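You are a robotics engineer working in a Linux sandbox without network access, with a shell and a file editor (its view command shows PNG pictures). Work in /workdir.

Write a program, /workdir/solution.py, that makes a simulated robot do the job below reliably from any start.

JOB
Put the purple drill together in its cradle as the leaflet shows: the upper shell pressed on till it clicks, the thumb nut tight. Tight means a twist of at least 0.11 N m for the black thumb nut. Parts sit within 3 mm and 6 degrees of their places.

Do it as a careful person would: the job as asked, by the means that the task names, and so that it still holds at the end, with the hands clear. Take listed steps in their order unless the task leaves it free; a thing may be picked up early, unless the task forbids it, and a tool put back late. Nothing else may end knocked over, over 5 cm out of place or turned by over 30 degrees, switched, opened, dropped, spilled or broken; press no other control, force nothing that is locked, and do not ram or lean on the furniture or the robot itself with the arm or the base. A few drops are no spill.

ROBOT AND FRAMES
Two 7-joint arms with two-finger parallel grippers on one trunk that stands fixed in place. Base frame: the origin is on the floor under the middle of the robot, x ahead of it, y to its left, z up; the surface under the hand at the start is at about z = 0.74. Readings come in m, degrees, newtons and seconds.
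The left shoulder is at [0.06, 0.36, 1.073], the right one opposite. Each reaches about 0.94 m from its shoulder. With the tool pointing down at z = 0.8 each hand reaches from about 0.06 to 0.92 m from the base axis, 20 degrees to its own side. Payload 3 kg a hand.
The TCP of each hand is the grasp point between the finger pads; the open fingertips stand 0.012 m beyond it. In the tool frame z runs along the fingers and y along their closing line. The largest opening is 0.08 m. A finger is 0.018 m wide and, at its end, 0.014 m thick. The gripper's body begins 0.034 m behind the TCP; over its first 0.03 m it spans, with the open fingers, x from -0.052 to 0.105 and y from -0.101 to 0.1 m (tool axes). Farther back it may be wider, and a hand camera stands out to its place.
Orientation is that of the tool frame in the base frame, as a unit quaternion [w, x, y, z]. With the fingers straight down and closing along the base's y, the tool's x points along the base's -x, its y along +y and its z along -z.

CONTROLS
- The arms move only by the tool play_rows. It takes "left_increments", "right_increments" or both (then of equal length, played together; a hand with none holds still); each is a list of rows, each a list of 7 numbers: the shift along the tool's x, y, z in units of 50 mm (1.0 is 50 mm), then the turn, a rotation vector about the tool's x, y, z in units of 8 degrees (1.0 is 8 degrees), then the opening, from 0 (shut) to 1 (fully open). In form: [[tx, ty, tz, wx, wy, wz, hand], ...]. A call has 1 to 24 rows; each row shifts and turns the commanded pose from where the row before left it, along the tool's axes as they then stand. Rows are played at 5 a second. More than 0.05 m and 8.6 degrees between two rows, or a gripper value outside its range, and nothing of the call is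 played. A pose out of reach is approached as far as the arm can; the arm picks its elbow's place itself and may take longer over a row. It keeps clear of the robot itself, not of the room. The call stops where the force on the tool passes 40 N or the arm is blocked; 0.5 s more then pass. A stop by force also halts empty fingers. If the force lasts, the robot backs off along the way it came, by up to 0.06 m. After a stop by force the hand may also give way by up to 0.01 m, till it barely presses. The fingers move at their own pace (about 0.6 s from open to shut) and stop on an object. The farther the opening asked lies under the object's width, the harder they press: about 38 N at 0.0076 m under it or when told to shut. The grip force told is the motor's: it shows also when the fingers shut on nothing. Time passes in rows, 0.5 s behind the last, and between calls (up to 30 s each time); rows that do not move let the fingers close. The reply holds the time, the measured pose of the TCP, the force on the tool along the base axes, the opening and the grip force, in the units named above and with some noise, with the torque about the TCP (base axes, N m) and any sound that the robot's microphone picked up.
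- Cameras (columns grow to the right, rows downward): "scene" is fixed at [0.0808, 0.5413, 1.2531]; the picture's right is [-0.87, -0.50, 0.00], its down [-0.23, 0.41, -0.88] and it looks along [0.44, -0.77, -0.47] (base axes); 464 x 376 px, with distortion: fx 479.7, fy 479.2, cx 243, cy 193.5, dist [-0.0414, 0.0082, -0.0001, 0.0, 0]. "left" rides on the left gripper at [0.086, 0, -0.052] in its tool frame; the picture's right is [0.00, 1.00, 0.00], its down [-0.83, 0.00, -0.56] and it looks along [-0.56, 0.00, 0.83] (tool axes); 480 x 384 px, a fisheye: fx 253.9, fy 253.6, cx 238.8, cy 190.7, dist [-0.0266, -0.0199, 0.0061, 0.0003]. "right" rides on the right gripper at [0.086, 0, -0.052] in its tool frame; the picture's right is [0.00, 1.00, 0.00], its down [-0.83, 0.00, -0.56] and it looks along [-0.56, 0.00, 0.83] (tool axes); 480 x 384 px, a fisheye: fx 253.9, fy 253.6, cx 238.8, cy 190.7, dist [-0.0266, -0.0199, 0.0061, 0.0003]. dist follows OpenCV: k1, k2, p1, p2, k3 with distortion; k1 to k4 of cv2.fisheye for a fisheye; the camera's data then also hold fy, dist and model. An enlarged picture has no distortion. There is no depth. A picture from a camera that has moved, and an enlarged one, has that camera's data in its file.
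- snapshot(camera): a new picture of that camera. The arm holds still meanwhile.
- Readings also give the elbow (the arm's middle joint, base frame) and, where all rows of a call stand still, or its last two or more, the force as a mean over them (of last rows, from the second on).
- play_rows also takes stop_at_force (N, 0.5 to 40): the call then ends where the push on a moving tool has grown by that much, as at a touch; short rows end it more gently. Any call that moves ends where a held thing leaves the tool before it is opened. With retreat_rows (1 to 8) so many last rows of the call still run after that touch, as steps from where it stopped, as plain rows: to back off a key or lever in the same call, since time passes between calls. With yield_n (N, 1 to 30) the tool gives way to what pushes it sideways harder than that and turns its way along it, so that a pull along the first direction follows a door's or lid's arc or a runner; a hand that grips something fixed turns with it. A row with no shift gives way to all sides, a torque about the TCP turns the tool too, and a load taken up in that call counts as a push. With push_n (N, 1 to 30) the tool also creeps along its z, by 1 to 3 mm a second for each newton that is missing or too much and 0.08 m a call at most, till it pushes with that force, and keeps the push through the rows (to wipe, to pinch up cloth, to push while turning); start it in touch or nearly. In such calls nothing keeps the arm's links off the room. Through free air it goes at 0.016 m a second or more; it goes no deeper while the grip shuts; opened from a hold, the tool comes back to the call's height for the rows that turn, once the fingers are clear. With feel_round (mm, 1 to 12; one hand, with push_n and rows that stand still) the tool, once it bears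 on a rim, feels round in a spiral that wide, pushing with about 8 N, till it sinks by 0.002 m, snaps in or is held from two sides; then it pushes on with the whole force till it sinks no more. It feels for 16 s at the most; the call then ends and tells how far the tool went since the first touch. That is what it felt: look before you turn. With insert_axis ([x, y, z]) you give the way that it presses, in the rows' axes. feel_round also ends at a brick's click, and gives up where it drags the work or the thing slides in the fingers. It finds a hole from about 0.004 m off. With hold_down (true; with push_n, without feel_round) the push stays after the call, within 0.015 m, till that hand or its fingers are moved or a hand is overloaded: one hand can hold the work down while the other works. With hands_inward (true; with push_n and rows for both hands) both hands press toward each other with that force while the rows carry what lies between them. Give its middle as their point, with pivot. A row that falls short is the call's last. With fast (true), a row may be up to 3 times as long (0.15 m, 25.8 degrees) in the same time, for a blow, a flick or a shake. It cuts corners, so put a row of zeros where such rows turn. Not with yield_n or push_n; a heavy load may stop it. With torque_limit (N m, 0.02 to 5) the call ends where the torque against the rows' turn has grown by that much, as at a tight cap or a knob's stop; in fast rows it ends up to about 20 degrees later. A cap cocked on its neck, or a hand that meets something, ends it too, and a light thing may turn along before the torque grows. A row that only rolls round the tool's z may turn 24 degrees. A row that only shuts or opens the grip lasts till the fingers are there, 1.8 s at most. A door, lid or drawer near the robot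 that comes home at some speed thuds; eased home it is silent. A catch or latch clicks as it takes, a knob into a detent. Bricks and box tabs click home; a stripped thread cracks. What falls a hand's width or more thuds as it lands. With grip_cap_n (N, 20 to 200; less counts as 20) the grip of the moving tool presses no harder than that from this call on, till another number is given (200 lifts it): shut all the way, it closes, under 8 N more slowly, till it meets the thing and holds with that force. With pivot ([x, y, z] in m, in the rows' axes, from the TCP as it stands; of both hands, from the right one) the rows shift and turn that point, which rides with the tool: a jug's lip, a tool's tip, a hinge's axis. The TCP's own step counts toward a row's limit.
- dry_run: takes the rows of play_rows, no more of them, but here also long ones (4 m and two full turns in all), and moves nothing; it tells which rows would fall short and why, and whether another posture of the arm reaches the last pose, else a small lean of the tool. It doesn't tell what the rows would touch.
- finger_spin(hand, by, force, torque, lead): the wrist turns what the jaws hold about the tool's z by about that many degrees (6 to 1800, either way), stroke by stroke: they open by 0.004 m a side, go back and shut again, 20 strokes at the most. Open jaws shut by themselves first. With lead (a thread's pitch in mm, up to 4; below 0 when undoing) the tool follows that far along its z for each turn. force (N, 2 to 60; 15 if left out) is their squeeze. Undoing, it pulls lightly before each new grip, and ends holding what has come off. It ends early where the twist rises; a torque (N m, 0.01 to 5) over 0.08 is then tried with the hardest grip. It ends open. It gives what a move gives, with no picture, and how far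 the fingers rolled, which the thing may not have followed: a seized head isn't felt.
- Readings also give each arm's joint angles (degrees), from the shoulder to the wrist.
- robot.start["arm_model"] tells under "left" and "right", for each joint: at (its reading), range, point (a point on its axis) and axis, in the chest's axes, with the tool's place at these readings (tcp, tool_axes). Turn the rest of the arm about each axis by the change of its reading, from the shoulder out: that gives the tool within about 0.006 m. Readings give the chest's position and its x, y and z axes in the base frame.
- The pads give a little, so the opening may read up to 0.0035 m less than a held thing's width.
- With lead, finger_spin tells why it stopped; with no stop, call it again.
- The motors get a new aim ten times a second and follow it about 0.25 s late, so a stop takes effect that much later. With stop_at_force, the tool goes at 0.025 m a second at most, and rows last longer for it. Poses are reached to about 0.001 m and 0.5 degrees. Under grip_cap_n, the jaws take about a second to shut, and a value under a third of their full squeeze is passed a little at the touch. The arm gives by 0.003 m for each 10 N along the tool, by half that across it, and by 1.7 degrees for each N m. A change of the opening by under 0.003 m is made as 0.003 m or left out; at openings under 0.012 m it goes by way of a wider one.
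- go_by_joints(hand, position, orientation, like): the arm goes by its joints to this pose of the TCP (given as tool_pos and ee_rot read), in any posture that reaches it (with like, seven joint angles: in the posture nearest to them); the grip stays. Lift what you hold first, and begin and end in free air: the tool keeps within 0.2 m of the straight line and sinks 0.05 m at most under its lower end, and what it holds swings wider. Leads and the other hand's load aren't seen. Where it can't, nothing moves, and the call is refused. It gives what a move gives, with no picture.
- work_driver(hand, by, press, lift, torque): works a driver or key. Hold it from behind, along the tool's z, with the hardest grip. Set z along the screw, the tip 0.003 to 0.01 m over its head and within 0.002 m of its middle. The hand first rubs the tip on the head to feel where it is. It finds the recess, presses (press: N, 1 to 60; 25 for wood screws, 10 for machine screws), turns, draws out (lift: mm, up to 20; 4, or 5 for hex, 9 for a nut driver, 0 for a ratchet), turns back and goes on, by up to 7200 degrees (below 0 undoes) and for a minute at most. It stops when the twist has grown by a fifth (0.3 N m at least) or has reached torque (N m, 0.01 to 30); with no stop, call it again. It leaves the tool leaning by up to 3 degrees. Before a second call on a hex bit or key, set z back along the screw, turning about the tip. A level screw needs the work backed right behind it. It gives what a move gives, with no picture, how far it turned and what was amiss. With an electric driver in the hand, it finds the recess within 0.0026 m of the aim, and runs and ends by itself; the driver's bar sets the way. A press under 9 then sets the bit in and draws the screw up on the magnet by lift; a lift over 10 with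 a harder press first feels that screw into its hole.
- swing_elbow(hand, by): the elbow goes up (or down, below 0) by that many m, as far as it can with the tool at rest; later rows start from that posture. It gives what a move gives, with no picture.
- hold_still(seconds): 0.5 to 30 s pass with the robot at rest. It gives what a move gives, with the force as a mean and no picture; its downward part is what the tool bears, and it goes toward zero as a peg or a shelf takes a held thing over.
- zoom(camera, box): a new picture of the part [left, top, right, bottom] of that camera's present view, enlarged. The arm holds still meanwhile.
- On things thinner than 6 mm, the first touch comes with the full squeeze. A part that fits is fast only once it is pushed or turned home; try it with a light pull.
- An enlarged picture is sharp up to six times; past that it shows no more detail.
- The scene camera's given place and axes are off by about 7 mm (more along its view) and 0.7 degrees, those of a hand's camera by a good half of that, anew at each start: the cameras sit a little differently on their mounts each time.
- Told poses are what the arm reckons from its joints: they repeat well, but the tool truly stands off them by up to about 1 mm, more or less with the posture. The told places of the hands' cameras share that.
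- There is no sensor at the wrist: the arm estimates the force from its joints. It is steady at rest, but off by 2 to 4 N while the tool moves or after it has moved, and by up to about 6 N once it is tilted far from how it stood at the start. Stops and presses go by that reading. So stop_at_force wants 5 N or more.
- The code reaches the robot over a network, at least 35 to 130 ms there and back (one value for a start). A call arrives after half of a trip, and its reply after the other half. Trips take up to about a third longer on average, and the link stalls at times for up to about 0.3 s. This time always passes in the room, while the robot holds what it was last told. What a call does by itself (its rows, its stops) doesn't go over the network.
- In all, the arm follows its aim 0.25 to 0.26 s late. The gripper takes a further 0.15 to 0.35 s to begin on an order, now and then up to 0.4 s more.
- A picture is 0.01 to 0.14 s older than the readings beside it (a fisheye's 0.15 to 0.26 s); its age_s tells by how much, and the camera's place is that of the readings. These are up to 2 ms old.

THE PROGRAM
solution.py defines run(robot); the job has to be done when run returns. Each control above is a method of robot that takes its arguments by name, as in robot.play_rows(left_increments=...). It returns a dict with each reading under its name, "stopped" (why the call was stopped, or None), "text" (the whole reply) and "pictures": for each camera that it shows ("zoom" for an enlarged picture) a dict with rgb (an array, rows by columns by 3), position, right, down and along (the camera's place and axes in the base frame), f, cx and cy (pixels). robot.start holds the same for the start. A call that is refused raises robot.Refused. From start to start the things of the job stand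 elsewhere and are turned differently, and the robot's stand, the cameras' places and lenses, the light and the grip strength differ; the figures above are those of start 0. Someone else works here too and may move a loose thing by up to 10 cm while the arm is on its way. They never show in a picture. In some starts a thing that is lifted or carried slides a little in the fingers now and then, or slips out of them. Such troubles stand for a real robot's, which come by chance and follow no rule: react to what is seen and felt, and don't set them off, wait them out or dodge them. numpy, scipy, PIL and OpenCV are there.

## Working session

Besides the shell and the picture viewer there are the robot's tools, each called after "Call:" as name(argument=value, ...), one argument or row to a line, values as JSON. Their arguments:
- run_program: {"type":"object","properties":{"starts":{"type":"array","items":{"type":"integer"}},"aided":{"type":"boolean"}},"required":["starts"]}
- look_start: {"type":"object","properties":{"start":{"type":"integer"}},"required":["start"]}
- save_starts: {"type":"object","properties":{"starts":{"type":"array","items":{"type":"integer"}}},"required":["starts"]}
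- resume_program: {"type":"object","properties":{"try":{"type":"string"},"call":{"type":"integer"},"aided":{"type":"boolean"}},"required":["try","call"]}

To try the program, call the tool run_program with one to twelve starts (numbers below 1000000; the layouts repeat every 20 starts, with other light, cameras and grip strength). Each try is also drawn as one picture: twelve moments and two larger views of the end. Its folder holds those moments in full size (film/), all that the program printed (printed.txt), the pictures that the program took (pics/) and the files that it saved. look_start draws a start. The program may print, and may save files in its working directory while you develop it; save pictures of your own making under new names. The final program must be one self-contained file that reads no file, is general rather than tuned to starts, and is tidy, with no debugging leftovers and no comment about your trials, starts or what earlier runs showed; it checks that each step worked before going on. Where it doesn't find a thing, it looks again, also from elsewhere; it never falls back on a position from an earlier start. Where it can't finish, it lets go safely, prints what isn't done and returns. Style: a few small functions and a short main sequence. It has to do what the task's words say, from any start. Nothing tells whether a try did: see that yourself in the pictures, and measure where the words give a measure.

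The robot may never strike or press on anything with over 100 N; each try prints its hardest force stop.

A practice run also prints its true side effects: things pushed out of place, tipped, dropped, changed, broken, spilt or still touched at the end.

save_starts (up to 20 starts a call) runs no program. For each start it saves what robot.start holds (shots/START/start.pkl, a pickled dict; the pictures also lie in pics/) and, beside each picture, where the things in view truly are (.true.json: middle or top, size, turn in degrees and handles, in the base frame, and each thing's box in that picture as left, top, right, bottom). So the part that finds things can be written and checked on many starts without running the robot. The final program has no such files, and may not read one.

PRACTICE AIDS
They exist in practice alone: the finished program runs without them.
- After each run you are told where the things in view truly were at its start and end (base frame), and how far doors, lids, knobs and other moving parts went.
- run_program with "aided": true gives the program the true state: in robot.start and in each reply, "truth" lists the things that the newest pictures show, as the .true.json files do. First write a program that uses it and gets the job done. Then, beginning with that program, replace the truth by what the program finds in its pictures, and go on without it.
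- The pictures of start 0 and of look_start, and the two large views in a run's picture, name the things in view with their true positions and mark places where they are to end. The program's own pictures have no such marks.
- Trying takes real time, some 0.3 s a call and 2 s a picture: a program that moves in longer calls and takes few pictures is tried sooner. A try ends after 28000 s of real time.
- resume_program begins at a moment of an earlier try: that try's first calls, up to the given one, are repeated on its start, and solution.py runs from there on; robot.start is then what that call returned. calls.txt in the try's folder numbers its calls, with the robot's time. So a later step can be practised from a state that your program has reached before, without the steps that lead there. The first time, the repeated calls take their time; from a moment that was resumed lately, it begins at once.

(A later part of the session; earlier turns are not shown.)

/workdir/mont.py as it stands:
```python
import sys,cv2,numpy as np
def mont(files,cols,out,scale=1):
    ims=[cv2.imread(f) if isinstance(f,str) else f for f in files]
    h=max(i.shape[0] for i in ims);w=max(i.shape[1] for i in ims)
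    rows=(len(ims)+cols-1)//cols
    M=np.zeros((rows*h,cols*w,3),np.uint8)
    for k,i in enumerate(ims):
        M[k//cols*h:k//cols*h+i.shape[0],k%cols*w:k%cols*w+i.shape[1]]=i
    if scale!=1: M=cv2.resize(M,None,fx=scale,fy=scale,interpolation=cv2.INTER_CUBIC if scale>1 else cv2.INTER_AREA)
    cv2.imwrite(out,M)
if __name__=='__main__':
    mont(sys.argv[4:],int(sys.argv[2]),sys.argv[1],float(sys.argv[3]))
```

Call:
run_program(
  starts=[0],
)

```text
start 0: the program ran to its end; ended at 40 s after 27 calls; force stops 0; side effects: none; picture: runs/008_start0/film.png
truly, at the start (base frame, m): drill motor middle [0.779, -0.099, 0.758], turned -78.0 degrees; drill gearbox middle [0.661, -0.386, 0.762], turned -62.0 degrees; trigger switch middle [0.763, -0.22, 0.752], turned 87.0 degrees; speed control board middle [0.425, -0.602, 0.751], turned 86.0 degrees; contact block middle [0.445, -0.104, 0.751], turned 74.0 degrees; work light middle [0.526, -0.388, 0.75], turned -23.0 degrees; direction slider middle [0.455, -0.269, 0.769], turned -62.0 degrees; bit holder middle [0.714, -0.571, 0.746], turned -68.0 degrees; upper drill shell middle [0.579, 0.066, 0.755], turned 44.0 degrees; black thumb nut middle [0.473, -0.439, 0.749], turned 154.0 degrees; slider stand middle [0.455, -0.269, 0.752], turned -62.0 degrees; battery cell middle [0.538, 0.243, 0.766], turned 90.0 degrees; battery cell middle [0.592, 0.243, 0.766], turned 90.0 degrees; lower drill shell middle [0.621, -0.153, 0.79], turned -90.0 degrees; battery cell middle [0.538, 0.297, 0.766], turned 90.0 degrees; cell stand middle [0.565, 0.27, 0.748], turned -90.0 degrees
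truly, at the end (base frame, m): drill motor middle [0.779, -0.099, 0.758], turned -78.0 degrees; drill gearbox middle [0.661, -0.386, 0.762], turned -62.0 degrees; trigger switch middle [0.763, -0.22, 0.752], turned 87.0 degrees; speed control board middle [0.425, -0.602, 0.751], turned 86.0 degrees; contact block middle [0.445, -0.104, 0.751], turned 74.0 degrees; work light middle [0.526, -0.388, 0.75], turned -23.0 degrees; direction slider middle [0.455, -0.269, 0.769], turned -62.0 degrees; bit holder middle [0.714, -0.571, 0.746], turned -68.0 degrees; upper drill shell middle [0.579, 0.066, 0.755], turned 44.0 degrees; black thumb nut middle [0.473, -0.439, 0.749], turned 154.0 degrees; battery cover middle [0.705, 0.27, 0.776], turned -90.0 degrees; lower drill shell middle [0.621, -0.153, 0.79], turned -90.0 degrees; battery cell middle [0.592, 0.243, 0.766], turned 90.0 degrees; battery cell middle [0.538, 0.583, 0.766], turned 90.0 degrees; battery cell middle [0.538, 0.243, 0.766], turned 90.0 degrees; battery cell middle [0.538, 0.637, 0.766], turned 90.0 degrees
left 470 330 None [0.4 0.3] 477.88200966884244 (np.float64(-180.0), np.float64(130.08104515462134))
left 770 330 None [0.6 0.2] 206.53798852447153 (np.float64(-180.0), np.float64(132.34760638177582))
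right 470 -510 None [0.5 0.3] 456.9083600050369 (np.float64(164.892444872813), np.float64(140.79899935031608))
right 770 -510 None [1.1 0.2] 191.62496083437736 (np.float64(173.0629530137062), np.float64(140.4520342392421))
right 770 -230 None [0.6 0.2] 193.3940417679944 (np.float64(180.0), np.float64(123.69416690189661))
right 470 -230 None [1.1 0.3] 454.64920106040887 (np.float64(180.0), np.float64(114.6241509520786))
right 470 50 None [1.4 0.3] 282.8322823187816 (np.float64(179.99999999999997), np.float64(85.47202825537272))
right 770 50 None [0.8 0.1] 80.64949608341794 (np.float64(180.0), np.float64(102.75356388905823))
```

```bash
cd /workdir && python3 -c "
import pickle,cv2,numpy as np
from mont import mont
out=pickle.load(open('runs/008_start0/log.pkl','rb'))
mont([p['rgb'][:,:,::-1].copy() for s,p,xy in out],4,'tmp/a.png',1)
for s,p,xy in out: print(s,xy,p['rgb'].shape,p['f'],p['cx'],p['cy'],p['position'])
"
```

```text
left (470, 330) (480, 480, 3) 376.3 239.3 349.6 [0.47   0.3289 1.1402]
left (770, 330) (480, 480, 3) 374.4 243.1 350.4 [0.7698 0.3302 1.1408]
right (470, -510) (480, 480, 3) 270.4 246.7 343.8 [ 0.4712 -0.5105  1.1398]
right (770, -510) (480, 480, 3) 327.4 247.9 346.5 [ 0.7704 -0.5098  1.1411]
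right (770, -230) (480, 480, 3) 377.4 241.8 347.7 [ 0.7706 -0.2304  1.1402]
right (470, -230) (480, 480, 3) 375.5 240.6 347.1 [ 0.4702 -0.2297  1.1397]
right (470, 50) (480, 480, 3) 372.4 244.4 349.1 [0.472  0.0495 1.1392]
right (770, 50) (480, 480, 3) 374.3 240.6 350.1 [0.7701 0.0503 1.1399]
```

View /workdir/tmp/a.png

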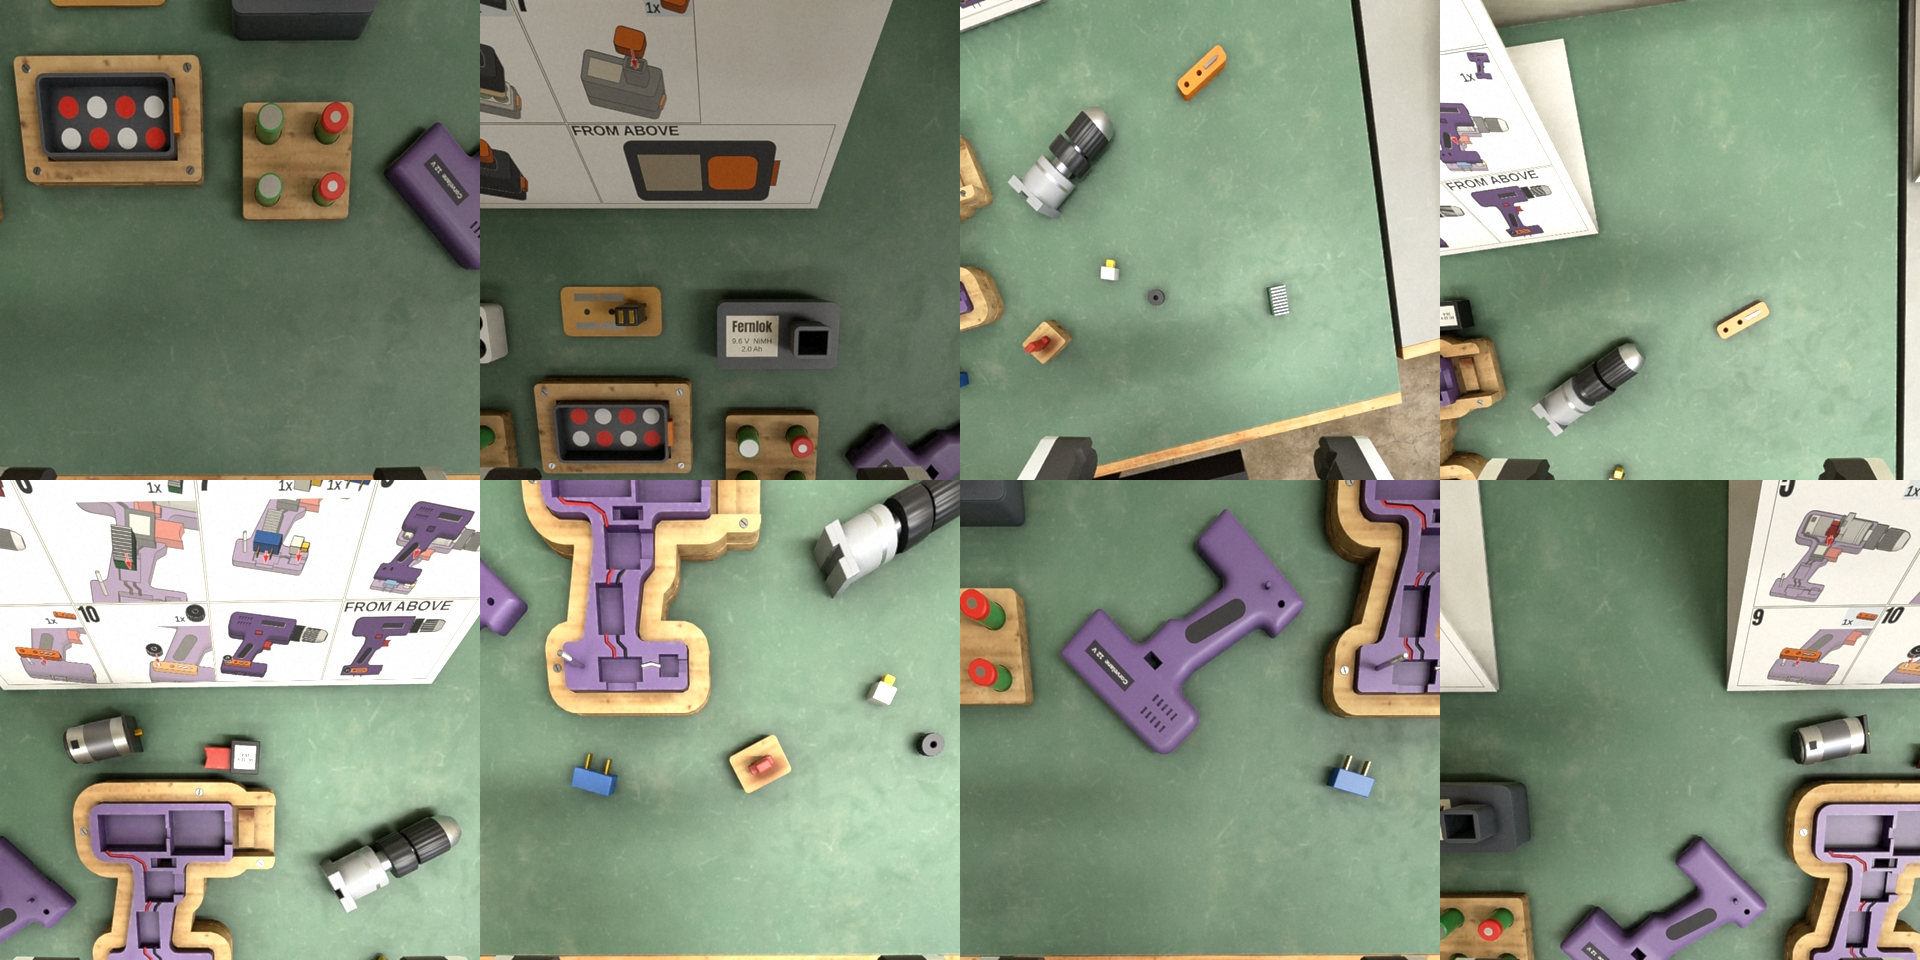

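Call:
run_program(
  starts=[1,2,3,4,5,6,7,8,9,10,11,12],
)

```text
start 1: the program ran to its end; ended at 40 s after 27 calls; force stops 0; side effects: none; picture: runs/009_start1/film.png
truly, at the start (base frame, m): drill motor middle [0.449, -0.162, 0.758], turned 41.0 degrees; drill gearbox middle [0.732, -0.201, 0.762], turned -99.0 degrees; trigger switch middle [0.642, -0.271, 0.752], turned 113.0 degrees; speed control board middle [0.647, -0.34, 0.751], turned -12.0 degrees; contact block middle [0.878, -0.2, 0.751], turned -73.0 degrees; work light middle [0.713, -0.088, 0.75], turned 98.0 degrees; direction slider middle [0.583, -0.123, 0.769], turned -100.0 degrees; bit holder middle [0.518, -0.016, 0.746], turned -115.0 degrees; upper drill shell middle [0.683, 0.217, 0.755], turned 89.0 degrees; black thumb nut middle [0.551, -0.374, 0.749], turned 149.0 degrees; lower drill shell middle [0.67, 0.047, 0.79], turned -90.0 degrees; slider stand middle [0.583, -0.123, 0.752], turned -100.0 degrees; purple drill leaflet middle [0.923, 0.087, 0.873], turned -90.0 degrees; battery cell middle [0.642, 0.443, 0.766], turned 90.0 degrees; battery cell middle [0.588, 0.443, 0.766], turned 90.0 degrees; battery cover middle [0.755, 0.47, 0.776], turned -90.0 degrees
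truly, at the end (base frame, m): drill motor middle [0.449, -0.162, 0.758], turned 41.0 degrees; drill gearbox middle [0.732, -0.201, 0.762], turned -99.0 degrees; trigger switch middle [0.642, -0.271, 0.752], turned 113.0 degrees; speed control board middle [0.647, -0.34, 0.751], turned -12.0 degrees; contact block middle [0.878, -0.2, 0.751], turned -73.0 degrees; work light middle [0.713, -0.088, 0.75], turned 98.0 degrees; direction slider middle [0.583, -0.123, 0.769], turned -100.0 degrees; bit holder middle [0.518, -0.016, 0.746], turned -115.0 degrees; upper drill shell middle [0.683, 0.217, 0.755], turned 89.0 degrees; black thumb nut middle [0.551, -0.374, 0.749], turned 149.0 degrees; lower drill shell middle [0.67, 0.047, 0.79], turned -90.0 degrees; purple drill leaflet middle [0.923, 0.087, 0.873], turned -90.0 degrees; slider stand middle [0.583, -0.123, 0.752], turned -100.0 degrees; battery cell middle [0.588, 0.497, 0.766], turned 90.0 degrees; battery cell middle [0.588, 0.443, 0.766], turned 90.0 degrees; cell stand middle [0.615, 0.47, 0.748], turned -90.0 degrees
left 470 330 None [0.6 0.3] 477.96120234855096 (np.float64(-180.0), np.float64(130.0796452044952))
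left 770 330 None [0.5 0.2] 206.63374298437634 (np.float64(-180.0), np.float64(132.34719867937918))
right 470 -510 None [0.6 0.2] 456.9863545518976 (np.float64(164.88793249485002), np.float64(140.7991986101011))
right 770 -510 None [0.8 0.3] 191.71897593488177 (np.float64(173.06131975013278), np.float64(140.45210068487347))
right 770 -230 None [0.3 0.3] 193.487736189908 (np.float64(179.99999999999997), np.float64(123.69247141817289))
right 470 -230 None [1.1 0.4] 454.7235731920457 (np.float64(180.0), np.float64(114.61880256756797))
right 470 50 None [1.6 0.4] 282.8831880156355 (np.float64(179.99999999999997), np.float64(85.46393822691118))
right 770 50 None [1.9 0.4] 80.72859125612626 (np.float64(180.0), np.float64(102.74958408066027))

start 2: the program ran to its end; ended at 39 s after 27 calls; force stops 0; side effects: none; picture: runs/009_start2/film.png
truly, at the start (base frame, m): drill motor middle [0.656, -0.266, 0.758], turned 100.0 degrees; drill gearbox middle [0.738, -0.334, 0.762], turned 84.0 degrees; trigger switch middle [0.626, -0.175, 0.752], turned 104.0 degrees; speed control board middle [0.617, -0.411, 0.751], turned 101.0 degrees; contact block middle [0.423, 0.02, 0.751], turned -128.0 degrees; work light middle [0.462, -0.339, 0.75], turned 165.0 degrees; direction slider middle [0.501, -0.124, 0.769], turned -95.0 degrees; bit holder middle [0.538, -0.219, 0.746], turned -9.0 degrees; upper drill shell middle [0.471, 0.232, 0.755], turned 117.0 degrees; black thumb nut middle [0.494, -0.29, 0.749], turned -60.0 degrees; battery cell middle [0.592, 0.393, 0.766], turned 90.0 degrees; battery cell middle [0.538, 0.393, 0.766], turned 90.0 degrees; lower drill shell middle [0.621, -0.003, 0.79], turned -90.0 degrees; slider stand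 middle [0.501, -0.124, 0.752], turned -95.0 degrees; battery cell middle [0.592, 0.447, 0.766], turned 90.0 degrees; cell stand middle [0.565, 0.42, 0.748], turned -90.0 degrees
truly, at the end (base frame, m): drill motor middle [0.656, -0.266, 0.758], turned 100.0 degrees; drill gearbox middle [0.738, -0.334, 0.762], turned 84.0 degrees; trigger switch middle [0.626, -0.175, 0.752], turned 104.0 degrees; speed control board middle [0.617, -0.411, 0.751], turned 101.0 degrees; contact block middle [0.423, 0.02, 0.751], turned -128.0 degrees; work light middle [0.462, -0.339, 0.75], turned 165.0 degrees; direction slider middle [0.501, -0.124, 0.769], turned -95.0 degrees; bit holder middle [0.538, -0.219, 0.746], turned -9.0 degrees; upper drill shell middle [0.471, 0.232, 0.755], turned 117.0 degrees; black thumb nut middle [0.494, -0.29, 0.749], turned -60.0 degrees; purple drill leaflet middle [0.909, 0.039, 0.873], turned -91.0 degrees; lower drill shell middle [0.621, -0.003, 0.79], turned -90.0 degrees; battery cell middle [0.538, 0.447, 0.766], turned 90.0 degrees; battery cell middle [0.538, 0.393, 0.766], turned 90.0 degrees; battery cell middle [0.592, 0.447, 0.766], turned 90.0 degrees; cell stand middle [0.565, 0.42, 0.748], turned -90.0 degrees
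left 470 330 None [0.4 0.2] 477.89105195749937 (np.float64(-180.0), np.float64(130.09730741239395))
left 770 330 None [0.9 0.2] 206.54298965946805 (np.float64(-180.0), np.float64(132.35640579906715))
right 470 -510 None [0.5 0.1] 456.936906852369 (np.float64(164.90476880809518), np.float64(140.79907226693075))
right 770 -510 None [0.1 0.1] 191.64483025913785 (np.float64(173.07067782276164), np.float64(140.45204828034542))
right 770 -230 None [0.5 0.4] 193.3728772910108 (np.float64(180.0), np.float64(123.68568783413684))
right 470 -230 None [0.5 0.2] 454.6125972581428 (np.float64(180.0), np.float64(114.60975596580471))
right 470 50 None [0.8 0.2] 282.7542192713096 (np.float64(180.0), np.float64(85.46512735179192))
right 770 50 None [0.8 0.3] 80.59307875723448 (np.float64(180.00000000000003), np.float64(102.74725653763244))

start 3: the program ran to its end; ended at 42 s after 27 calls; force stops 0; side effects: none; picture: runs/009_start3/film.png
truly, at the start (base frame, m): drill motor middle [0.559, 0.036, 0.758], turned 0.0 degrees; drill gearbox middle [0.893, -0.355, 0.762], turned -142.0 degrees; trigger switch middle [0.693, -0.386, 0.752], turned -165.0 degrees; speed control board middle [0.479, -0.321, 0.751], turned -113.0 degrees; contact block middle [0.596, -0.175, 0.751], turned 159.0 degrees; work light middle [0.575, -0.233, 0.75], turned -115.0 degrees; direction slider middle [0.544, -0.052, 0.769], turned -82.0 degrees; bit holder middle [0.777, -0.313, 0.746], turned 122.0 degrees; upper drill shell middle [0.686, 0.203, 0.755], turned 28.0 degrees; black thumb nut middle [0.675, -0.284, 0.749], turned -54.0 degrees; battery cell middle [0.688, 0.393, 0.766], turned 90.0 degrees; battery cell middle [0.742, 0.393, 0.766], turned 90.0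 degrees; battery cell middle [0.688, 0.447, 0.766], turned 90.0 degrees; cell stand middle [0.715, 0.42, 0.748], turned -90.0 degrees; battery cell middle [0.742, 0.447, 0.766], turned 90.0 degrees; lower drill shell middle [0.771, -0.003, 0.79], turned -90.0 degrees
truly, at the end (base frame, m): drill motor middle [0.559, 0.036, 0.758], turned 0.0 degrees; drill gearbox middle [0.893, -0.355, 0.762], turned -142.0 degrees; trigger switch middle [0.693, -0.386, 0.752], turned -165.0 degrees; speed control board middle [0.479, -0.321, 0.751], turned -113.0 degrees; contact block middle [0.596, -0.175, 0.751], turned 159.0 degrees; work light middle [0.575, -0.233, 0.75], turned -115.0 degrees; direction slider middle [0.544, -0.052, 0.769], turned -82.0 degrees; bit holder middle [0.777, -0.313, 0.746], turned 122.0 degrees; upper drill shell middle [0.686, 0.203, 0.755], turned 28.0 degrees; black thumb nut middle [0.675, -0.284, 0.749], turned -54.0 degrees; lower drill shell middle [0.771, -0.003, 0.79], turned -90.0 degrees; slider stand middle [0.544, -0.052, 0.752], turned -82.0 degrees; purple drill leaflet middle [1.055, -0.003, 0.873], turned -93.0 degrees
left 470 330 None [0.6 0.2] 477.97024662264295 (np.float64(-180.0), np.float64(130.09591204519012))
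left 770 330 None [0.8 0.2] 206.63874492041032 (np.float64(-180.0), np.float64(132.3559994453901))
right 470 -510 None [0.5 0.3] 457.01490372039984 (np.float64(164.9002587262259), np.float64(140.79927157878467))
right 770 -510 None [1.2 0.2] 191.73884774495264 (np.float64(173.06904555427792), np.float64(140.4521147319989))
right 770 -230 None [0.7 0.2] 193.46656846721146 (np.float64(179.99999999999997), np.float64(123.68399114564556))
right 470 -230 None [0.5 0.2] 454.6869622189342 (np.float64(180.0), np.float64(114.60440446346212))
right 470 50 None [1.  0.2] 282.80511760310947 (np.float64(180.0), np.float64(85.45703763444789))
right 770 50 None [0.9 0.3] 80.67216776245118 (np.float64(180.0), np.float64(102.74327631131922))

start 4: the program ran to its end; ended at 41 s after 27 calls; force stops 0; side effects: none; picture: runs/009_start4/film.png
truly, at the start (base frame, m): drill motor middle [0.743, -0.134, 0.758], turned 151.0 degrees; drill gearbox middle [0.83, -0.199, 0.762], turned 87.0 degrees; trigger switch middle [0.529, -0.144, 0.752], turned 17.0 degrees; speed control board middle [0.569, 0.076, 0.751], turned -127.0 degrees; contact block middle [0.447, -0.115, 0.751], turned -119.0 degrees; work light middle [0.645, -0.09, 0.75], turned 135.0 degrees; direction slider middle [0.544, -0.061, 0.769], turned -114.0 degrees; bit holder middle [0.626, -0.222, 0.746], turned -115.0 degrees; upper drill shell middle [0.71, 0.271, 0.755], turned -140.0 degrees; black thumb nut middle [0.685, -0.305, 0.749], turned 126.0 degrees; lower drill shell middle [0.72, 0.047, 0.79], turned -90.0 degrees; battery cell middle [0.638, 0.443, 0.766], turned 90.0 degrees; battery cell middle [0.692, 0.443, 0.766], turned 90.0 degrees; slider stand middle [0.544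, -0.061, 0.752], turned -114.0 degrees; cell stand middle [0.665, 0.47, 0.748], turned -90.0 degrees; battery cell middle [0.638, 0.497, 0.766], turned 90.0 degrees
truly, at the end (base frame, m): drill motor middle [0.743, -0.134, 0.758], turned 151.0 degrees; drill gearbox middle [0.83, -0.199, 0.762], turned 87.0 degrees; trigger switch middle [0.529, -0.144, 0.752], turned 17.0 degrees; speed control board middle [0.569, 0.076, 0.751], turned -127.0 degrees; contact block middle [0.447, -0.115, 0.751], turned -119.0 degrees; work light middle [0.645, -0.09, 0.75], turned 135.0 degrees; direction slider middle [0.544, -0.061, 0.769], turned -114.0 degrees; bit holder middle [0.626, -0.222, 0.746], turned -115.0 degrees; upper drill shell middle [0.71, 0.271, 0.755], turned -140.0 degrees; black thumb nut middle [0.685, -0.305, 0.749], turned 126.0 degrees; lower drill shell middle [0.72, 0.047, 0.79], turned -90.0 degrees; slider stand middle [0.544, -0.061, 0.752], turned -114.0 degrees; purple drill leaflet middle [1.001, 0.044, 0.873], turned -90.0 degrees; battery cell middle [0.638, 0.497, 0.766], turned 90.0 degrees; battery cell middle [0.638, 0.443, 0.766], turned 90.0 degrees
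left 470 330 None [1.6 0.2] 477.9007932513973 (np.float64(-180.0), np.float64(130.0796452044952))
left 770 330 None [1.5 0.1] 206.60534148546617 (np.float64(-180.0), np.float64(132.34719867937918))
right 470 -510 None [0.8 0.3] 456.9307588686595 (np.float64(164.88793249485002), np.float64(140.7991986101011))
right 770 -510 None [0.6 0.2] 191.6913522809939 (np.float64(173.06131975013278), np.float64(140.45210068487347))
right 770 -230 None [0.6 0.3] 193.45990980170484 (np.float64(179.99999999999997), np.float64(123.69247141817289))
right 470 -230 None [1.3 0.3] 454.6676095267001 (np.float64(180.0), np.float64(114.61880256756797))
right 470 50 None [1.  0.2] 282.8469157936028 (np.float64(179.99999999999997), np.float64(85.46393822691118))
right 770 50 None [0.7 0.2] 80.70489223828281 (np.float64(180.0), np.float64(102.74958408066027))

start 5: the program ran to its end; ended at 41 s after 27 calls; force stops 0; side effects: none; picture: runs/009_start5/film.png
truly, at the start (base frame, m): drill motor middle [0.622, -0.204, 0.758], turned -175.0 degrees; drill gearbox middle [0.783, -0.172, 0.762], turned -108.0 degrees; trigger switch middle [0.489, 0.003, 0.752], turned -45.0 degrees; speed control board middle [0.486, -0.096, 0.751], turned 91.0 degrees; contact block middle [0.683, -0.413, 0.751], turned -100.0 degrees; work light middle [0.449, -0.183, 0.75], turned -44.0 degrees; direction slider middle [0.617, -0.116, 0.769], turned -126.0 degrees; bit holder middle [0.776, -0.312, 0.746], turned 35.0 degrees; upper drill shell middle [0.681, 0.254, 0.755], turned 11.0 degrees; black thumb nut middle [0.848, -0.288, 0.749], turned 75.0 degrees; lower drill shell middle [0.67, 0.047, 0.79], turned -90.0 degrees; battery cell middle [0.642, 0.443, 0.766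], turned 90.0 degrees; battery cell middle [0.588, 0.443, 0.766], turned 90.0 degrees; slider stand middle [0.617, -0.116, 0.752], turned -126.0 degrees; battery cover middle [0.755, 0.47, 0.776], turned -90.0 degrees; cell stand middle [0.615, 0.47, 0.748], turned -90.0 degrees
truly, at the end (base frame, m): drill motor middle [0.622, -0.204, 0.758], turned -175.0 degrees; drill gearbox middle [0.783, -0.172, 0.762], turned -108.0 degrees; trigger switch middle [0.489, 0.003, 0.752], turned -45.0 degrees; speed control board middle [0.486, -0.096, 0.751], turned 91.0 degrees; contact block middle [0.683, -0.413, 0.751], turned -100.0 degrees; work light middle [0.449, -0.183, 0.75], turned -44.0 degrees; direction slider middle [0.617, -0.116, 0.769], turned -126.0 degrees; bit holder middle [0.776, -0.312, 0.746], turned 35.0 degrees; upper drill shell middle [0.681, 0.254, 0.755], turned 11.0 degrees; black thumb nut middle [0.848, -0.288, 0.749], turned 75.0 degrees; lower drill shell middle [0.67, 0.047, 0.79], turned -90.0 degrees; purple drill leaflet middle [0.956, -0.004, 0.873], turned -93.0 degrees; slider stand middle [0.617, -0.116, 0.752], turned -126.0 degrees; battery cell middle [0.588, 0.497, 0.766], turned 90.0 degrees; battery cell middle [0.588, 0.443, 0.766], turned 90.0 degrees; cell stand middle [0.615, 0.47, 0.748], turned -90.0 degrees
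left 470 330 None [0.8 0.2] 477.62089221361725 (np.float64(-180.0), np.float64(130.11634966196527))
left 770 330 None [1.  0.1] 206.2996672545395 (np.float64(-180.0), np.float64(132.36601497786035))
right 470 -510 None [1.2 0.3] 456.6982564601608 (np.float64(164.92610443595632), np.float64(140.7987467071576))
right 770 -510 None [0.6 0.1] 191.42140191010026 (np.float64(173.0816642989816), np.float64(140.45192945541277))
right 770 -230 None [0.6 0.3] 193.10867807473323 (np.float64(179.99999999999997), np.float64(123.6806035475172))
right 470 -230 None [0.6 0.3] 454.31537631160086 (np.float64(180.0), np.float64(114.60606483856515))
right 470 50 None [0.9 0.2] 282.501811639948 (np.float64(180.00000000000003), np.float64(85.47440136576165))
right 770 50 None [0.2 0.2] 80.33108354048636 (np.float64(180.0), np.float64(102.74890872217861))

start 6: the program ran to its end; ended at 41 s after 27 calls; force stops 0; side effects: none; picture: runs/009_start6/film.png
truly, at the start (base frame, m): drill motor middle [0.796, -0.183, 0.758], turned -1.0 degrees; drill gearbox middle [0.758, -0.346, 0.762], turned -9.0 degrees; trigger switch middle [0.697, -0.465, 0.752], turned -12.0 degrees; speed control board middle [0.528, -0.013, 0.751], turned 48.0 degrees; contact block middle [0.511, -0.277, 0.751], turned -16.0 degrees; work light middle [0.729, -0.251, 0.75], turned -122.0 degrees; direction slider middle [0.48, -0.121, 0.769], turned -61.0 degrees; bit holder middle [0.631, -0.247, 0.746], turned 111.0 degrees; upper drill shell middle [0.719, 0.157, 0.755], turned -133.0 degrees; black thumb nut middle [0.597, -0.404, 0.749], turned 139.0 degrees; lower drill shell middle [0.671, -0.053, 0.79], turned -90.0 degrees; battery cell middle [0.588, 0.343, 0.766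], turned 90.0 degrees; battery cell middle [0.642, 0.343, 0.766], turned 90.0 degrees; slider stand middle [0.48, -0.121, 0.752], turned -61.0 degrees; battery cell middle [0.588, 0.397, 0.766], turned 90.0 degrees; cell stand middle [0.615, 0.37, 0.748], turned -90.0 degrees
truly, at the end (base frame, m): drill motor middle [0.796, -0.183, 0.758], turned -1.0 degrees; drill gearbox middle [0.758, -0.346, 0.762], turned -9.0 degrees; trigger switch middle [0.697, -0.465, 0.752], turned -12.0 degrees; speed control board middle [0.528, -0.013, 0.751], turned 48.0 degrees; contact block middle [0.511, -0.277, 0.751], turned -16.0 degrees; work light middle [0.729, -0.251, 0.75], turned -122.0 degrees; direction slider middle [0.48, -0.121, 0.769], turned -61.0 degrees; bit holder middle [0.631, -0.247, 0.746], turned 111.0 degrees; upper drill shell middle [0.719, 0.157, 0.755], turned -133.0 degrees; black thumb nut middle [0.597, -0.404, 0.749], turned 139.0 degrees; lower drill shell middle [0.671, -0.053, 0.79], turned -90.0 degrees; purple drill leaflet middle [0.975, -0.091, 0.873], turned -90.0 degrees; battery cell middle [0.588, 0.397, 0.766], turned 90.0 degrees; battery cell middle [0.588, 0.343, 0.766], turned 90.0 degrees; battery cell middle [0.642, 0.343, 0.766], turned 90.0 degrees; slider stand middle [0.48, -0.121, 0.752], turned -61.0 degrees
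left 470 330 None [0.5 0.3] 477.9000643932712 (np.float64(-180.0), np.float64(130.113570462055))
left 770 330 None [0.4 0.3] 206.54797419310523 (np.float64(-180.0), np.float64(132.36520534115482))
right 470 -510 None [1.2 0.3] 456.965435523779 (np.float64(164.91709468328895), np.float64(140.79914515398275))
right 770 -510 None [0.8 0.3] 191.66468694560024 (np.float64(173.07840307190622), np.float64(140.45206231336238))
right 770 -230 None [0.6 0.3] 193.35169725666208 (np.float64(180.0), np.float64(123.67720926846579))
right 470 -230 None [0.6 0.3] 454.5759689869286 (np.float64(180.0), np.float64(114.59536366762615))
right 470 50 None [2.3 0.3] 282.6761487362392 (np.float64(180.0), np.float64(85.45822839640891))
right 770 50 None [1.3 0.5] 80.536652046889 (np.float64(180.0), np.float64(102.74095006236814))

start 7: the program ran to its end; ended at 43 s after 27 calls; force stops 0; side effects: none; picture: runs/009_start7/film.png
truly, at the start (base frame, m): drill motor middle [0.656, -0.071, 0.758], turned 132.0 degrees; drill gearbox middle [0.739, -0.27, 0.762], turned -90.0 degrees; trigger switch middle [0.661, -0.209, 0.752], turned -4.0 degrees; speed control board middle [0.658, 0.22, 0.751], turned -105.0 degrees; contact block middle [0.631, -0.344, 0.751], turned -44.0 degrees; work light middle [0.761, -0.107, 0.75], turned 69.0 degrees; direction slider middle [0.522, -0.02, 0.769], turned -89.0 degrees; bit holder middle [0.364, -0.055, 0.746], turned -65.0 degrees; upper drill shell middle [0.479, 0.319, 0.755], turned -173.0 degrees; black thumb nut middle [0.453, -0.156, 0.749], turned 25.0 degrees; lower drill shell middle [0.62, 0.097, 0.79], turned -90.0 degrees; slider stand middle [0.522, -0.02, 0.752], turned -89.0 degrees
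truly, at the end (base frame, m): drill motor middle [0.656, -0.071, 0.758], turned 132.0 degrees; drill gearbox middle [0.739, -0.27, 0.762], turned -90.0 degrees; trigger switch middle [0.661, -0.209, 0.752], turned -4.0 degrees; speed control board middle [0.658, 0.22, 0.751], turned -105.0 degrees; contact block middle [0.631, -0.344, 0.751], turned -44.0 degrees; work light middle [0.761, -0.107, 0.75], turned 69.0 degrees; direction slider middle [0.522, -0.02, 0.769], turned -89.0 degrees; bit holder middle [0.364, -0.055, 0.746], turned -65.0 degrees; upper drill shell middle [0.479, 0.319, 0.755], turned -173.0 degrees; black thumb nut middle [0.453, -0.156, 0.749], turned 25.0 degrees; purple drill leaflet middle [0.895, 0.063, 0.873], turned -90.0 degrees; lower drill shell middle [0.62, 0.097, 0.79], turned -90.0 degrees; battery cell middle [0.538, 0.493, 0.766], turned 90.0 degrees; slider stand middle [0.522, -0.02, 0.752], turned -89.0 degrees; battery cell middle [0.538, 0.547, 0.766], turned 90.0 degrees; battery cell middle [0.592, 0.493, 0.766], turned 90.0 degrees
left 470 330 None [0.7 0.2] 477.6396541618311 (np.float64(-180.0), np.float64(130.11496045633788))
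left 770 330 None [0.6 0.2] 206.36698873415878 (np.float64(-180.0), np.float64(132.3656102216709))
right 470 -510 None [0.6 0.1] 456.7206205602573 (np.float64(164.9216005286392), np.float64(140.79894588375817))
right 770 -510 None [1.2 0.3] 191.4877649432823 (np.float64(173.08003390527915), np.float64(140.45199587482438))
right 770 -230 None [0.6 0.3] 193.17451081250465 (np.float64(179.99999999999997), np.float64(123.6789066590892))
right 470 -230 None [0.5 0.2] 454.3337633087256 (np.float64(179.99999999999997), np.float64(114.60071559670882))
right 470 50 None [1.1 0.1] 282.51643263970453 (np.float64(180.0), np.float64(85.46631585468117))
right 770 50 None [0.9 0. ] 80.38645217942997 (np.float64(180.00000000000003), np.float64(102.74492983021389))

start 8: the program ran to its end; ended at 39 s after 27 calls; force stops 0; side effects: none; picture: runs/009_start8/film.png
truly, at the start (base frame, m): drill motor middle [0.385, -0.15, 0.758], turned -178.0 degrees; drill gearbox middle [0.695, -0.128, 0.762], turned 100.0 degrees; trigger switch middle [0.573, -0.19, 0.752], turned -102.0 degrees; speed control board middle [0.62, -0.295, 0.751], turned 83.0 degrees; contact block middle [0.454, -0.23, 0.751], turned 7.0 degrees; work light middle [0.767, -0.162, 0.75], turned -63.0 degrees; direction slider middle [0.521, -0.033, 0.769], turned -79.0 degrees; bit holder middle [0.804, -0.218, 0.746], turned 161.0 degrees; upper drill shell middle [0.551, 0.24, 0.755], turned -3.0 degrees; black thumb nut middle [0.623, -0.075, 0.749], turned 67.0 degrees; lower drill shell middle [0.67, 0.047, 0.79], turned -90.0 degrees; slider stand middle [0.521, -0.033, 0.752], turned -79.0 degrees; battery cell middle [0.588, 0.443, 0.766], turned 90.0 degrees; battery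 cell middle [0.642, 0.443, 0.766], turned 90.0 degrees; cell stand middle [0.615, 0.47, 0.748], turned -90.0 degrees; battery cover middle [0.755, 0.47, 0.776], turned -90.0 degrees
truly, at the end (base frame, m): drill motor middle [0.385, -0.15, 0.758], turned -178.0 degrees; drill gearbox middle [0.695, -0.128, 0.762], turned 100.0 degrees; trigger switch middle [0.573, -0.19, 0.752], turned -102.0 degrees; speed control board middle [0.62, -0.295, 0.751], turned 83.0 degrees; contact block middle [0.454, -0.23, 0.751], turned 7.0 degrees; work light middle [0.767, -0.162, 0.75], turned -63.0 degrees; direction slider middle [0.521, -0.033, 0.769], turned -79.0 degrees; bit holder middle [0.804, -0.218, 0.746], turned 161.0 degrees; upper drill shell middle [0.551, 0.24, 0.755], turned -3.0 degrees; black thumb nut middle [0.623, -0.075, 0.749], turned 67.0 degrees; lower drill shell middle [0.67, 0.047, 0.79], turned -90.0 degrees; purple drill leaflet middle [0.967, 0.013, 0.873], turned -91.0 degrees; slider stand middle [0.521, -0.033, 0.752], turned -79.0 degrees; battery cell middle [0.588, 0.497, 0.766], turned 90.0 degrees; battery cell middle [0.588, 0.443, 0.766], turned 90.0 degrees; cell stand middle [0.615, 0.47, 0.748], turned -90.0 degrees
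left 470 330 None [0.5 0.2] 477.77024344999256 (np.float64(-180.0), np.float64(130.09730741239395))
left 770 330 None [1.2 0.2] 206.4861788962404 (np.float64(-180.0), np.float64(132.35640579906715))
right 470 -510 None [0.5 0.2] 456.8257101282088 (np.float64(164.90476880809518), np.float64(140.79907226693075))
right 770 -510 None [0.6 0.2] 191.5895732100047 (np.float64(173.07067782276164), np.float64(140.45204828034542))
right 770 -230 None [0.4 0. ] 193.31721880168357 (np.float64(180.0), np.float64(123.68568783413684))
right 470 -230 None [0.3 0.1] 454.50068954259933 (np.float64(180.0), np.float64(114.60975596580471))
right 470 50 None [1.6 0. ] 282.68167697475127 (np.float64(180.0), np.float64(85.46512735179192))
right 770 50 None [0.6 0. ] 80.54567584231529 (np.float64(180.00000000000003), np.float64(102.74725653763244))

start 9: the program ran to its end; ended at 41 s after 27 calls; force stops 0; side effects: none; picture: runs/009_start9/film.png
truly, at the start (base frame, m): drill motor middle [0.545, -0.421, 0.758], turned 132.0 degrees; drill gearbox middle [0.737, -0.235, 0.762], turned -78.0 degrees; trigger switch middle [0.632, -0.136, 0.752], turned 61.0 degrees; speed control board middle [0.373, -0.055, 0.751], turned 127.0 degrees; contact block middle [0.571, -0.318, 0.751], turned 30.0 degrees; work light middle [0.471, -0.269, 0.75], turned -67.0 degrees; direction slider middle [0.458, -0.088, 0.769], turned -70.0 degrees; bit holder middle [0.424, -0.258, 0.746], turned 99.0 degrees; upper drill shell middle [0.624, 0.203, 0.755], turned 35.0 degrees; black thumb nut middle [0.624, -0.282, 0.749], turned 174.0 degrees; slider stand middle [0.458, -0.088, 0.752], turned -70.0 degrees; lower drill shell middle [0.621, -0.003, 0.79], turned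 -90.0 degrees; battery cell middle [0.538, 0.393, 0.766], turned 90.0 degrees; battery cell middle [0.592, 0.393, 0.766], turned 90.0 degrees
truly, at the end (base frame, m): drill motor middle [0.545, -0.421, 0.758], turned 132.0 degrees; drill gearbox middle [0.737, -0.235, 0.762], turned -78.0 degrees; trigger switch middle [0.632, -0.136, 0.752], turned 61.0 degrees; speed control board middle [0.373, -0.055, 0.751], turned 127.0 degrees; contact block middle [0.571, -0.318, 0.751], turned 30.0 degrees; work light middle [0.471, -0.269, 0.75], turned -67.0 degrees; direction slider middle [0.458, -0.088, 0.769], turned -70.0 degrees; bit holder middle [0.424, -0.258, 0.746], turned 99.0 degrees; upper drill shell middle [0.624, 0.203, 0.755], turned 35.0 degrees; black thumb nut middle [0.624, -0.282, 0.749], turned 174.0 degrees; lower drill shell middle [0.621, -0.003, 0.79], turned -90.0 degrees; purple drill leaflet middle [0.914, 0.036, 0.873], turned -92.0 degrees; battery cell middle [0.538, 0.447, 0.766], turned 90.0 degrees; battery cell middle [0.538, 0.393, 0.766], turned 90.0 degrees; battery cell middle [0.592, 0.447, 0.766], turned 90.0 degrees; cell stand middle [0.565, 0.42, 0.748], turned -90.0 degrees
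left 470 330 None [0.6 0.2] 478.02158510581916 (np.float64(-180.0), np.float64(130.0796452044952))
left 770 330 None [1.  0.1] 206.66212654037747 (np.float64(-180.0), np.float64(132.34719867937918))
right 470 -510 None [0.3 0.2] 457.0419238769361 (np.float64(164.88793249485002), np.float64(140.7991986101011))
right 770 -510 None [0.1 0.2] 191.74658207388075 (np.float64(173.06131975013278), np.float64(140.45210068487347))
right 770 -230 None [0.9 0.2] 193.51554503892964 (np.float64(179.99999999999997), np.float64(123.69247141817289))
right 470 -230 None [1.  0.2] 454.7795110565166 (np.float64(180.0), np.float64(114.61880256756797))
right 470 50 None [1.5 0.2] 282.91944066258657 (np.float64(179.99999999999997), np.float64(85.46393822691118))
right 770 50 None [1.4 0.2] 80.75227557157018 (np.float64(180.0), np.float64(102.74958408066027))

start 10: the program ran to its end; ended at 41 s after 27 calls; force stops 0; side effects: none; picture: runs/009_start10/film.png
truly, at the start (base frame, m): drill motor middle [0.776, -0.1, 0.758], turned -85.0 degrees; drill gearbox middle [0.74, -0.436, 0.762], turned -145.0 degrees; trigger switch middle [0.468, -0.432, 0.752], turned 121.0 degrees; speed control board middle [0.7, 0.047, 0.751], turned -177.0 degrees; contact block middle [0.768, -0.181, 0.751], turned -40.0 degrees; work light middle [0.687, -0.27, 0.75], turned 29.0 degrees; direction slider middle [0.482, -0.164, 0.769], turned -79.0 degrees; bit holder middle [0.622, -0.231, 0.746], turned -67.0 degrees; upper drill shell middle [0.509, 0.111, 0.755], turned -156.0 degrees; black thumb nut middle [0.76, -0.242, 0.749], turned 15.0 degrees; slider stand middle [0.482, -0.164, 0.752], turned -79.0 degrees; lower drill shell middle [0.621, -0.103, 0.79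], turned -90.0 degrees; battery cell middle [0.538, 0.293, 0.766], turned 90.0 degrees; battery cell middle [0.592, 0.293, 0.766], turned 90.0 degrees
truly, at the end (base frame, m): drill motor middle [0.776, -0.1, 0.758], turned -85.0 degrees; drill gearbox middle [0.74, -0.436, 0.762], turned -145.0 degrees; trigger switch middle [0.468, -0.432, 0.752], turned 121.0 degrees; speed control board middle [0.7, 0.047, 0.751], turned -177.0 degrees; contact block middle [0.768, -0.181, 0.751], turned -40.0 degrees; work light middle [0.687, -0.27, 0.75], turned 29.0 degrees; direction slider middle [0.482, -0.164, 0.769], turned -79.0 degrees; bit holder middle [0.622, -0.231, 0.746], turned -67.0 degrees; upper drill shell middle [0.509, 0.111, 0.755], turned -156.0 degrees; black thumb nut middle [0.76, -0.242, 0.749], turned 15.0 degrees; lower drill shell middle [0.621, -0.103, 0.79], turned -90.0 degrees; battery cell middle [0.538, 0.347, 0.766], turned 90.0 degrees; battery cover middle [0.705, 0.32, 0.776], turned -90.0 degrees; purple drill leaflet middle [0.924, -0.187, 0.873], turned -90.0 degrees; battery cell middle [0.538, 0.633, 0.766], turned 90.0 degrees; battery cell middle [0.592, 0.293, 0.766], turned 90.0 degrees
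left 470 330 None [0.4 0.3] 477.9007932513973 (np.float64(-180.0), np.float64(130.0796452044952))
left 770 330 None [0.9 0.4] 206.60534148546617 (np.float64(-180.0), np.float64(132.34719867937918))
right 470 -510 None [0.6 0.3] 456.9307588686595 (np.float64(164.88793249485002), np.float64(140.7991986101011))
right 770 -510 None [0.4 0.2] 191.6913522809939 (np.float64(173.06131975013278), np.float64(140.45210068487347))
right 770 -230 None [0.7 0.2] 193.45990980170484 (np.float64(179.99999999999997), np.float64(123.69247141817289))
right 470 -230 None [0.9 0.2] 454.6676095267001 (np.float64(180.0), np.float64(114.61880256756797))
right 470 50 None [1.5 0.2] 282.8469157936028 (np.float64(179.99999999999997), np.float64(85.46393822691118))
right 770 50 None [1.3 0.2] 80.70489223828281 (np.float64(180.0), np.float64(102.74958408066027))

start 11: the program ran to its end; ended at 43 s after 27 calls; force stops 0; side effects: none; picture: runs/009_start11/film.png
truly, at the start (base frame, m): drill motor middle [0.698, -0.234, 0.758], turned -64.0 degrees; drill gearbox middle [0.79, -0.336, 0.762], turned -97.0 degrees; trigger switch middle [0.486, -0.379, 0.752], turned -153.0 degrees; speed control board middle [0.833, -0.076, 0.751], turned -18.0 degrees; contact block middle [0.81, 0.103, 0.751], turned 134.0 degrees; work light middle [0.393, -0.394, 0.75], turned -161.0 degrees; direction slider middle [0.564, -0.167, 0.769], turned -95.0 degrees; bit holder middle [0.809, -0.466, 0.746], turned 167.0 degrees; upper drill shell middle [0.674, 0.158, 0.755], turned -12.0 degrees; black thumb nut middle [0.82, -0.152, 0.749], turned 95.0 degrees; lower drill shell middle [0.671, -0.053, 0.79], turned -90.0 degrees; battery cell middle [0.642, 0.343, 0.766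], turned 90.0 degrees; slider stand middle [0.564, -0.167, 0.752], turned -95.0 degrees; battery cell middle [0.588, 0.343, 0.766], turned 90.0 degrees; battery cover middle [0.755, 0.37, 0.776], turned -90.0 degrees; cell stand middle [0.615, 0.37, 0.748], turned -90.0 degrees
truly, at the end (base frame, m): drill motor middle [0.698, -0.234, 0.758], turned -64.0 degrees; drill gearbox middle [0.79, -0.336, 0.762], turned -97.0 degrees; trigger switch middle [0.486, -0.379, 0.752], turned -153.0 degrees; speed control board middle [0.833, -0.076, 0.751], turned -18.0 degrees; contact block middle [0.81, 0.103, 0.751], turned 134.0 degrees; work light middle [0.393, -0.394, 0.75], turned -161.0 degrees; direction slider middle [0.564, -0.167, 0.769], turned -95.0 degrees; bit holder middle [0.809, -0.466, 0.746], turned 167.0 degrees; upper drill shell middle [0.674, 0.158, 0.755], turned -12.0 degrees; black thumb nut middle [0.82, -0.152, 0.749], turned 95.0 degrees; lower drill shell middle [0.671, -0.053, 0.79], turned -90.0 degrees; purple drill leaflet middle [0.974, -0.093, 0.873], turned -90.0 degrees; battery cell middle [0.588, 0.397, 0.766], turned 90.0 degrees; slider stand middle [0.564, -0.167, 0.752], turned -95.0 degrees; battery cell middle [0.588, 0.343, 0.766], turned 90.0 degrees; battery cell middle [0.642, 0.343, 0.766], turned 90.0 degrees
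left 470 330 None [0.4 0.2] 477.8208523773153 (np.float64(-180.0), np.float64(130.11496045633788))
left 770 330 None [1.  0.2] 206.45221651906058 (np.float64(-180.0), np.float64(132.3656102216709))
right 470 -510 None [0.3 0.3] 456.88742365402203 (np.float64(164.9216005286392), np.float64(140.79894588375817))
right 770 -510 None [1.5 0.3] 191.5706651203235 (np.float64(173.08003390527915), np.float64(140.45199587482438))
right 770 -230 None [1.5 0.2] 193.25800710949795 (np.float64(179.99999999999997), np.float64(123.6789066590892))
right 470 -230 None [0.3 0.3] 454.5015954791113 (np.float64(179.99999999999997), np.float64(114.60071559670882))
right 470 50 None [1.  0.2] 282.6252428643748 (np.float64(180.0), np.float64(85.46631585468117))
right 770 50 None [0.4 0.3] 80.45756386665687 (np.float64(180.00000000000003), np.float64(102.74492983021389))

start 12: the program ran to its end; ended at 40 s after 27 calls; force stops 0; side effects: none; picture: runs/009_start12/film.png
truly, at the start (base frame, m): drill motor middle [0.745, -0.158, 0.758], turned 87.0 degrees; drill gearbox middle [0.889, -0.326, 0.762], turned 7.0 degrees; trigger switch middle [0.697, -0.321, 0.752], turned -38.0 degrees; speed control board middle [0.587, -0.175, 0.751], turned -161.0 degrees; contact block middle [0.509, -0.236, 0.751], turned 153.0 degrees; work light middle [0.865, -0.134, 0.75], turned -144.0 degrees; direction slider middle [0.565, -0.086, 0.769], turned -64.0 degrees; bit holder middle [0.857, -0.419, 0.746], turned -180.0 degrees; upper drill shell middle [0.733, 0.167, 0.755], turned -82.0 degrees; black thumb nut middle [0.64, -0.015, 0.749], turned -159.0 degrees; lower drill shell middle [0.771, -0.003, 0.79], turned -90.0 degrees; slider stand middle [0.565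, -0.086, 0.752], turned -64.0 degrees; battery cell middle [0.688, 0.393, 0.766], turned 90.0 degrees; battery cell middle [0.742, 0.393, 0.766], turned 90.0 degrees
truly, at the end (base frame, m): drill motor middle [0.745, -0.158, 0.758], turned 87.0 degrees; drill gearbox middle [0.889, -0.326, 0.762], turned 7.0 degrees; trigger switch middle [0.697, -0.321, 0.752], turned -38.0 degrees; speed control board middle [0.587, -0.175, 0.751], turned -161.0 degrees; contact block middle [0.509, -0.236, 0.751], turned 153.0 degrees; work light middle [0.865, -0.134, 0.75], turned -144.0 degrees; direction slider middle [0.565, -0.086, 0.769], turned -64.0 degrees; bit holder middle [0.857, -0.419, 0.746], turned -180.0 degrees; upper drill shell middle [0.733, 0.167, 0.755], turned -82.0 degrees; black thumb nut middle [0.64, -0.015, 0.749], turned -159.0 degrees; lower drill shell middle [0.771, -0.003, 0.79], turned -90.0 degrees; slider stand middle [0.565, -0.086, 0.752], turned -64.0 degrees; purple drill leaflet middle [1.073, -0.036, 0.873], turned -88.0 degrees
left 470 330 None [0.6 0.2] 477.88200966884244 (np.float64(-180.0), np.float64(130.08104515462134))
left 770 330 None [0.9 0. ] 206.53798852447153 (np.float64(-180.0), np.float64(132.34760638177582))
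right 470 -510 None [0.8 0.3] 456.9083600050369 (np.float64(164.892444872813), np.float64(140.79899935031608))
right 770 -510 None [1.  0.2] 191.62496083437736 (np.float64(173.0629530137062), np.float64(140.4520342392421))
right 770 -230 None [0.7 0.2] 193.3940417679944 (np.float64(180.0), np.float64(123.69416690189661))
right 470 -230 None [0.3 0.2] 454.64920106040887 (np.float64(180.0), np.float64(114.6241509520786))
right 470 50 None [1.  0.2] 282.8322823187816 (np.float64(179.99999999999997), np.float64(85.47202825537272))
right 770 50 None [0.4 0.2] 80.64949608341794 (np.float64(180.0), np.float64(102.75356388905823))
```

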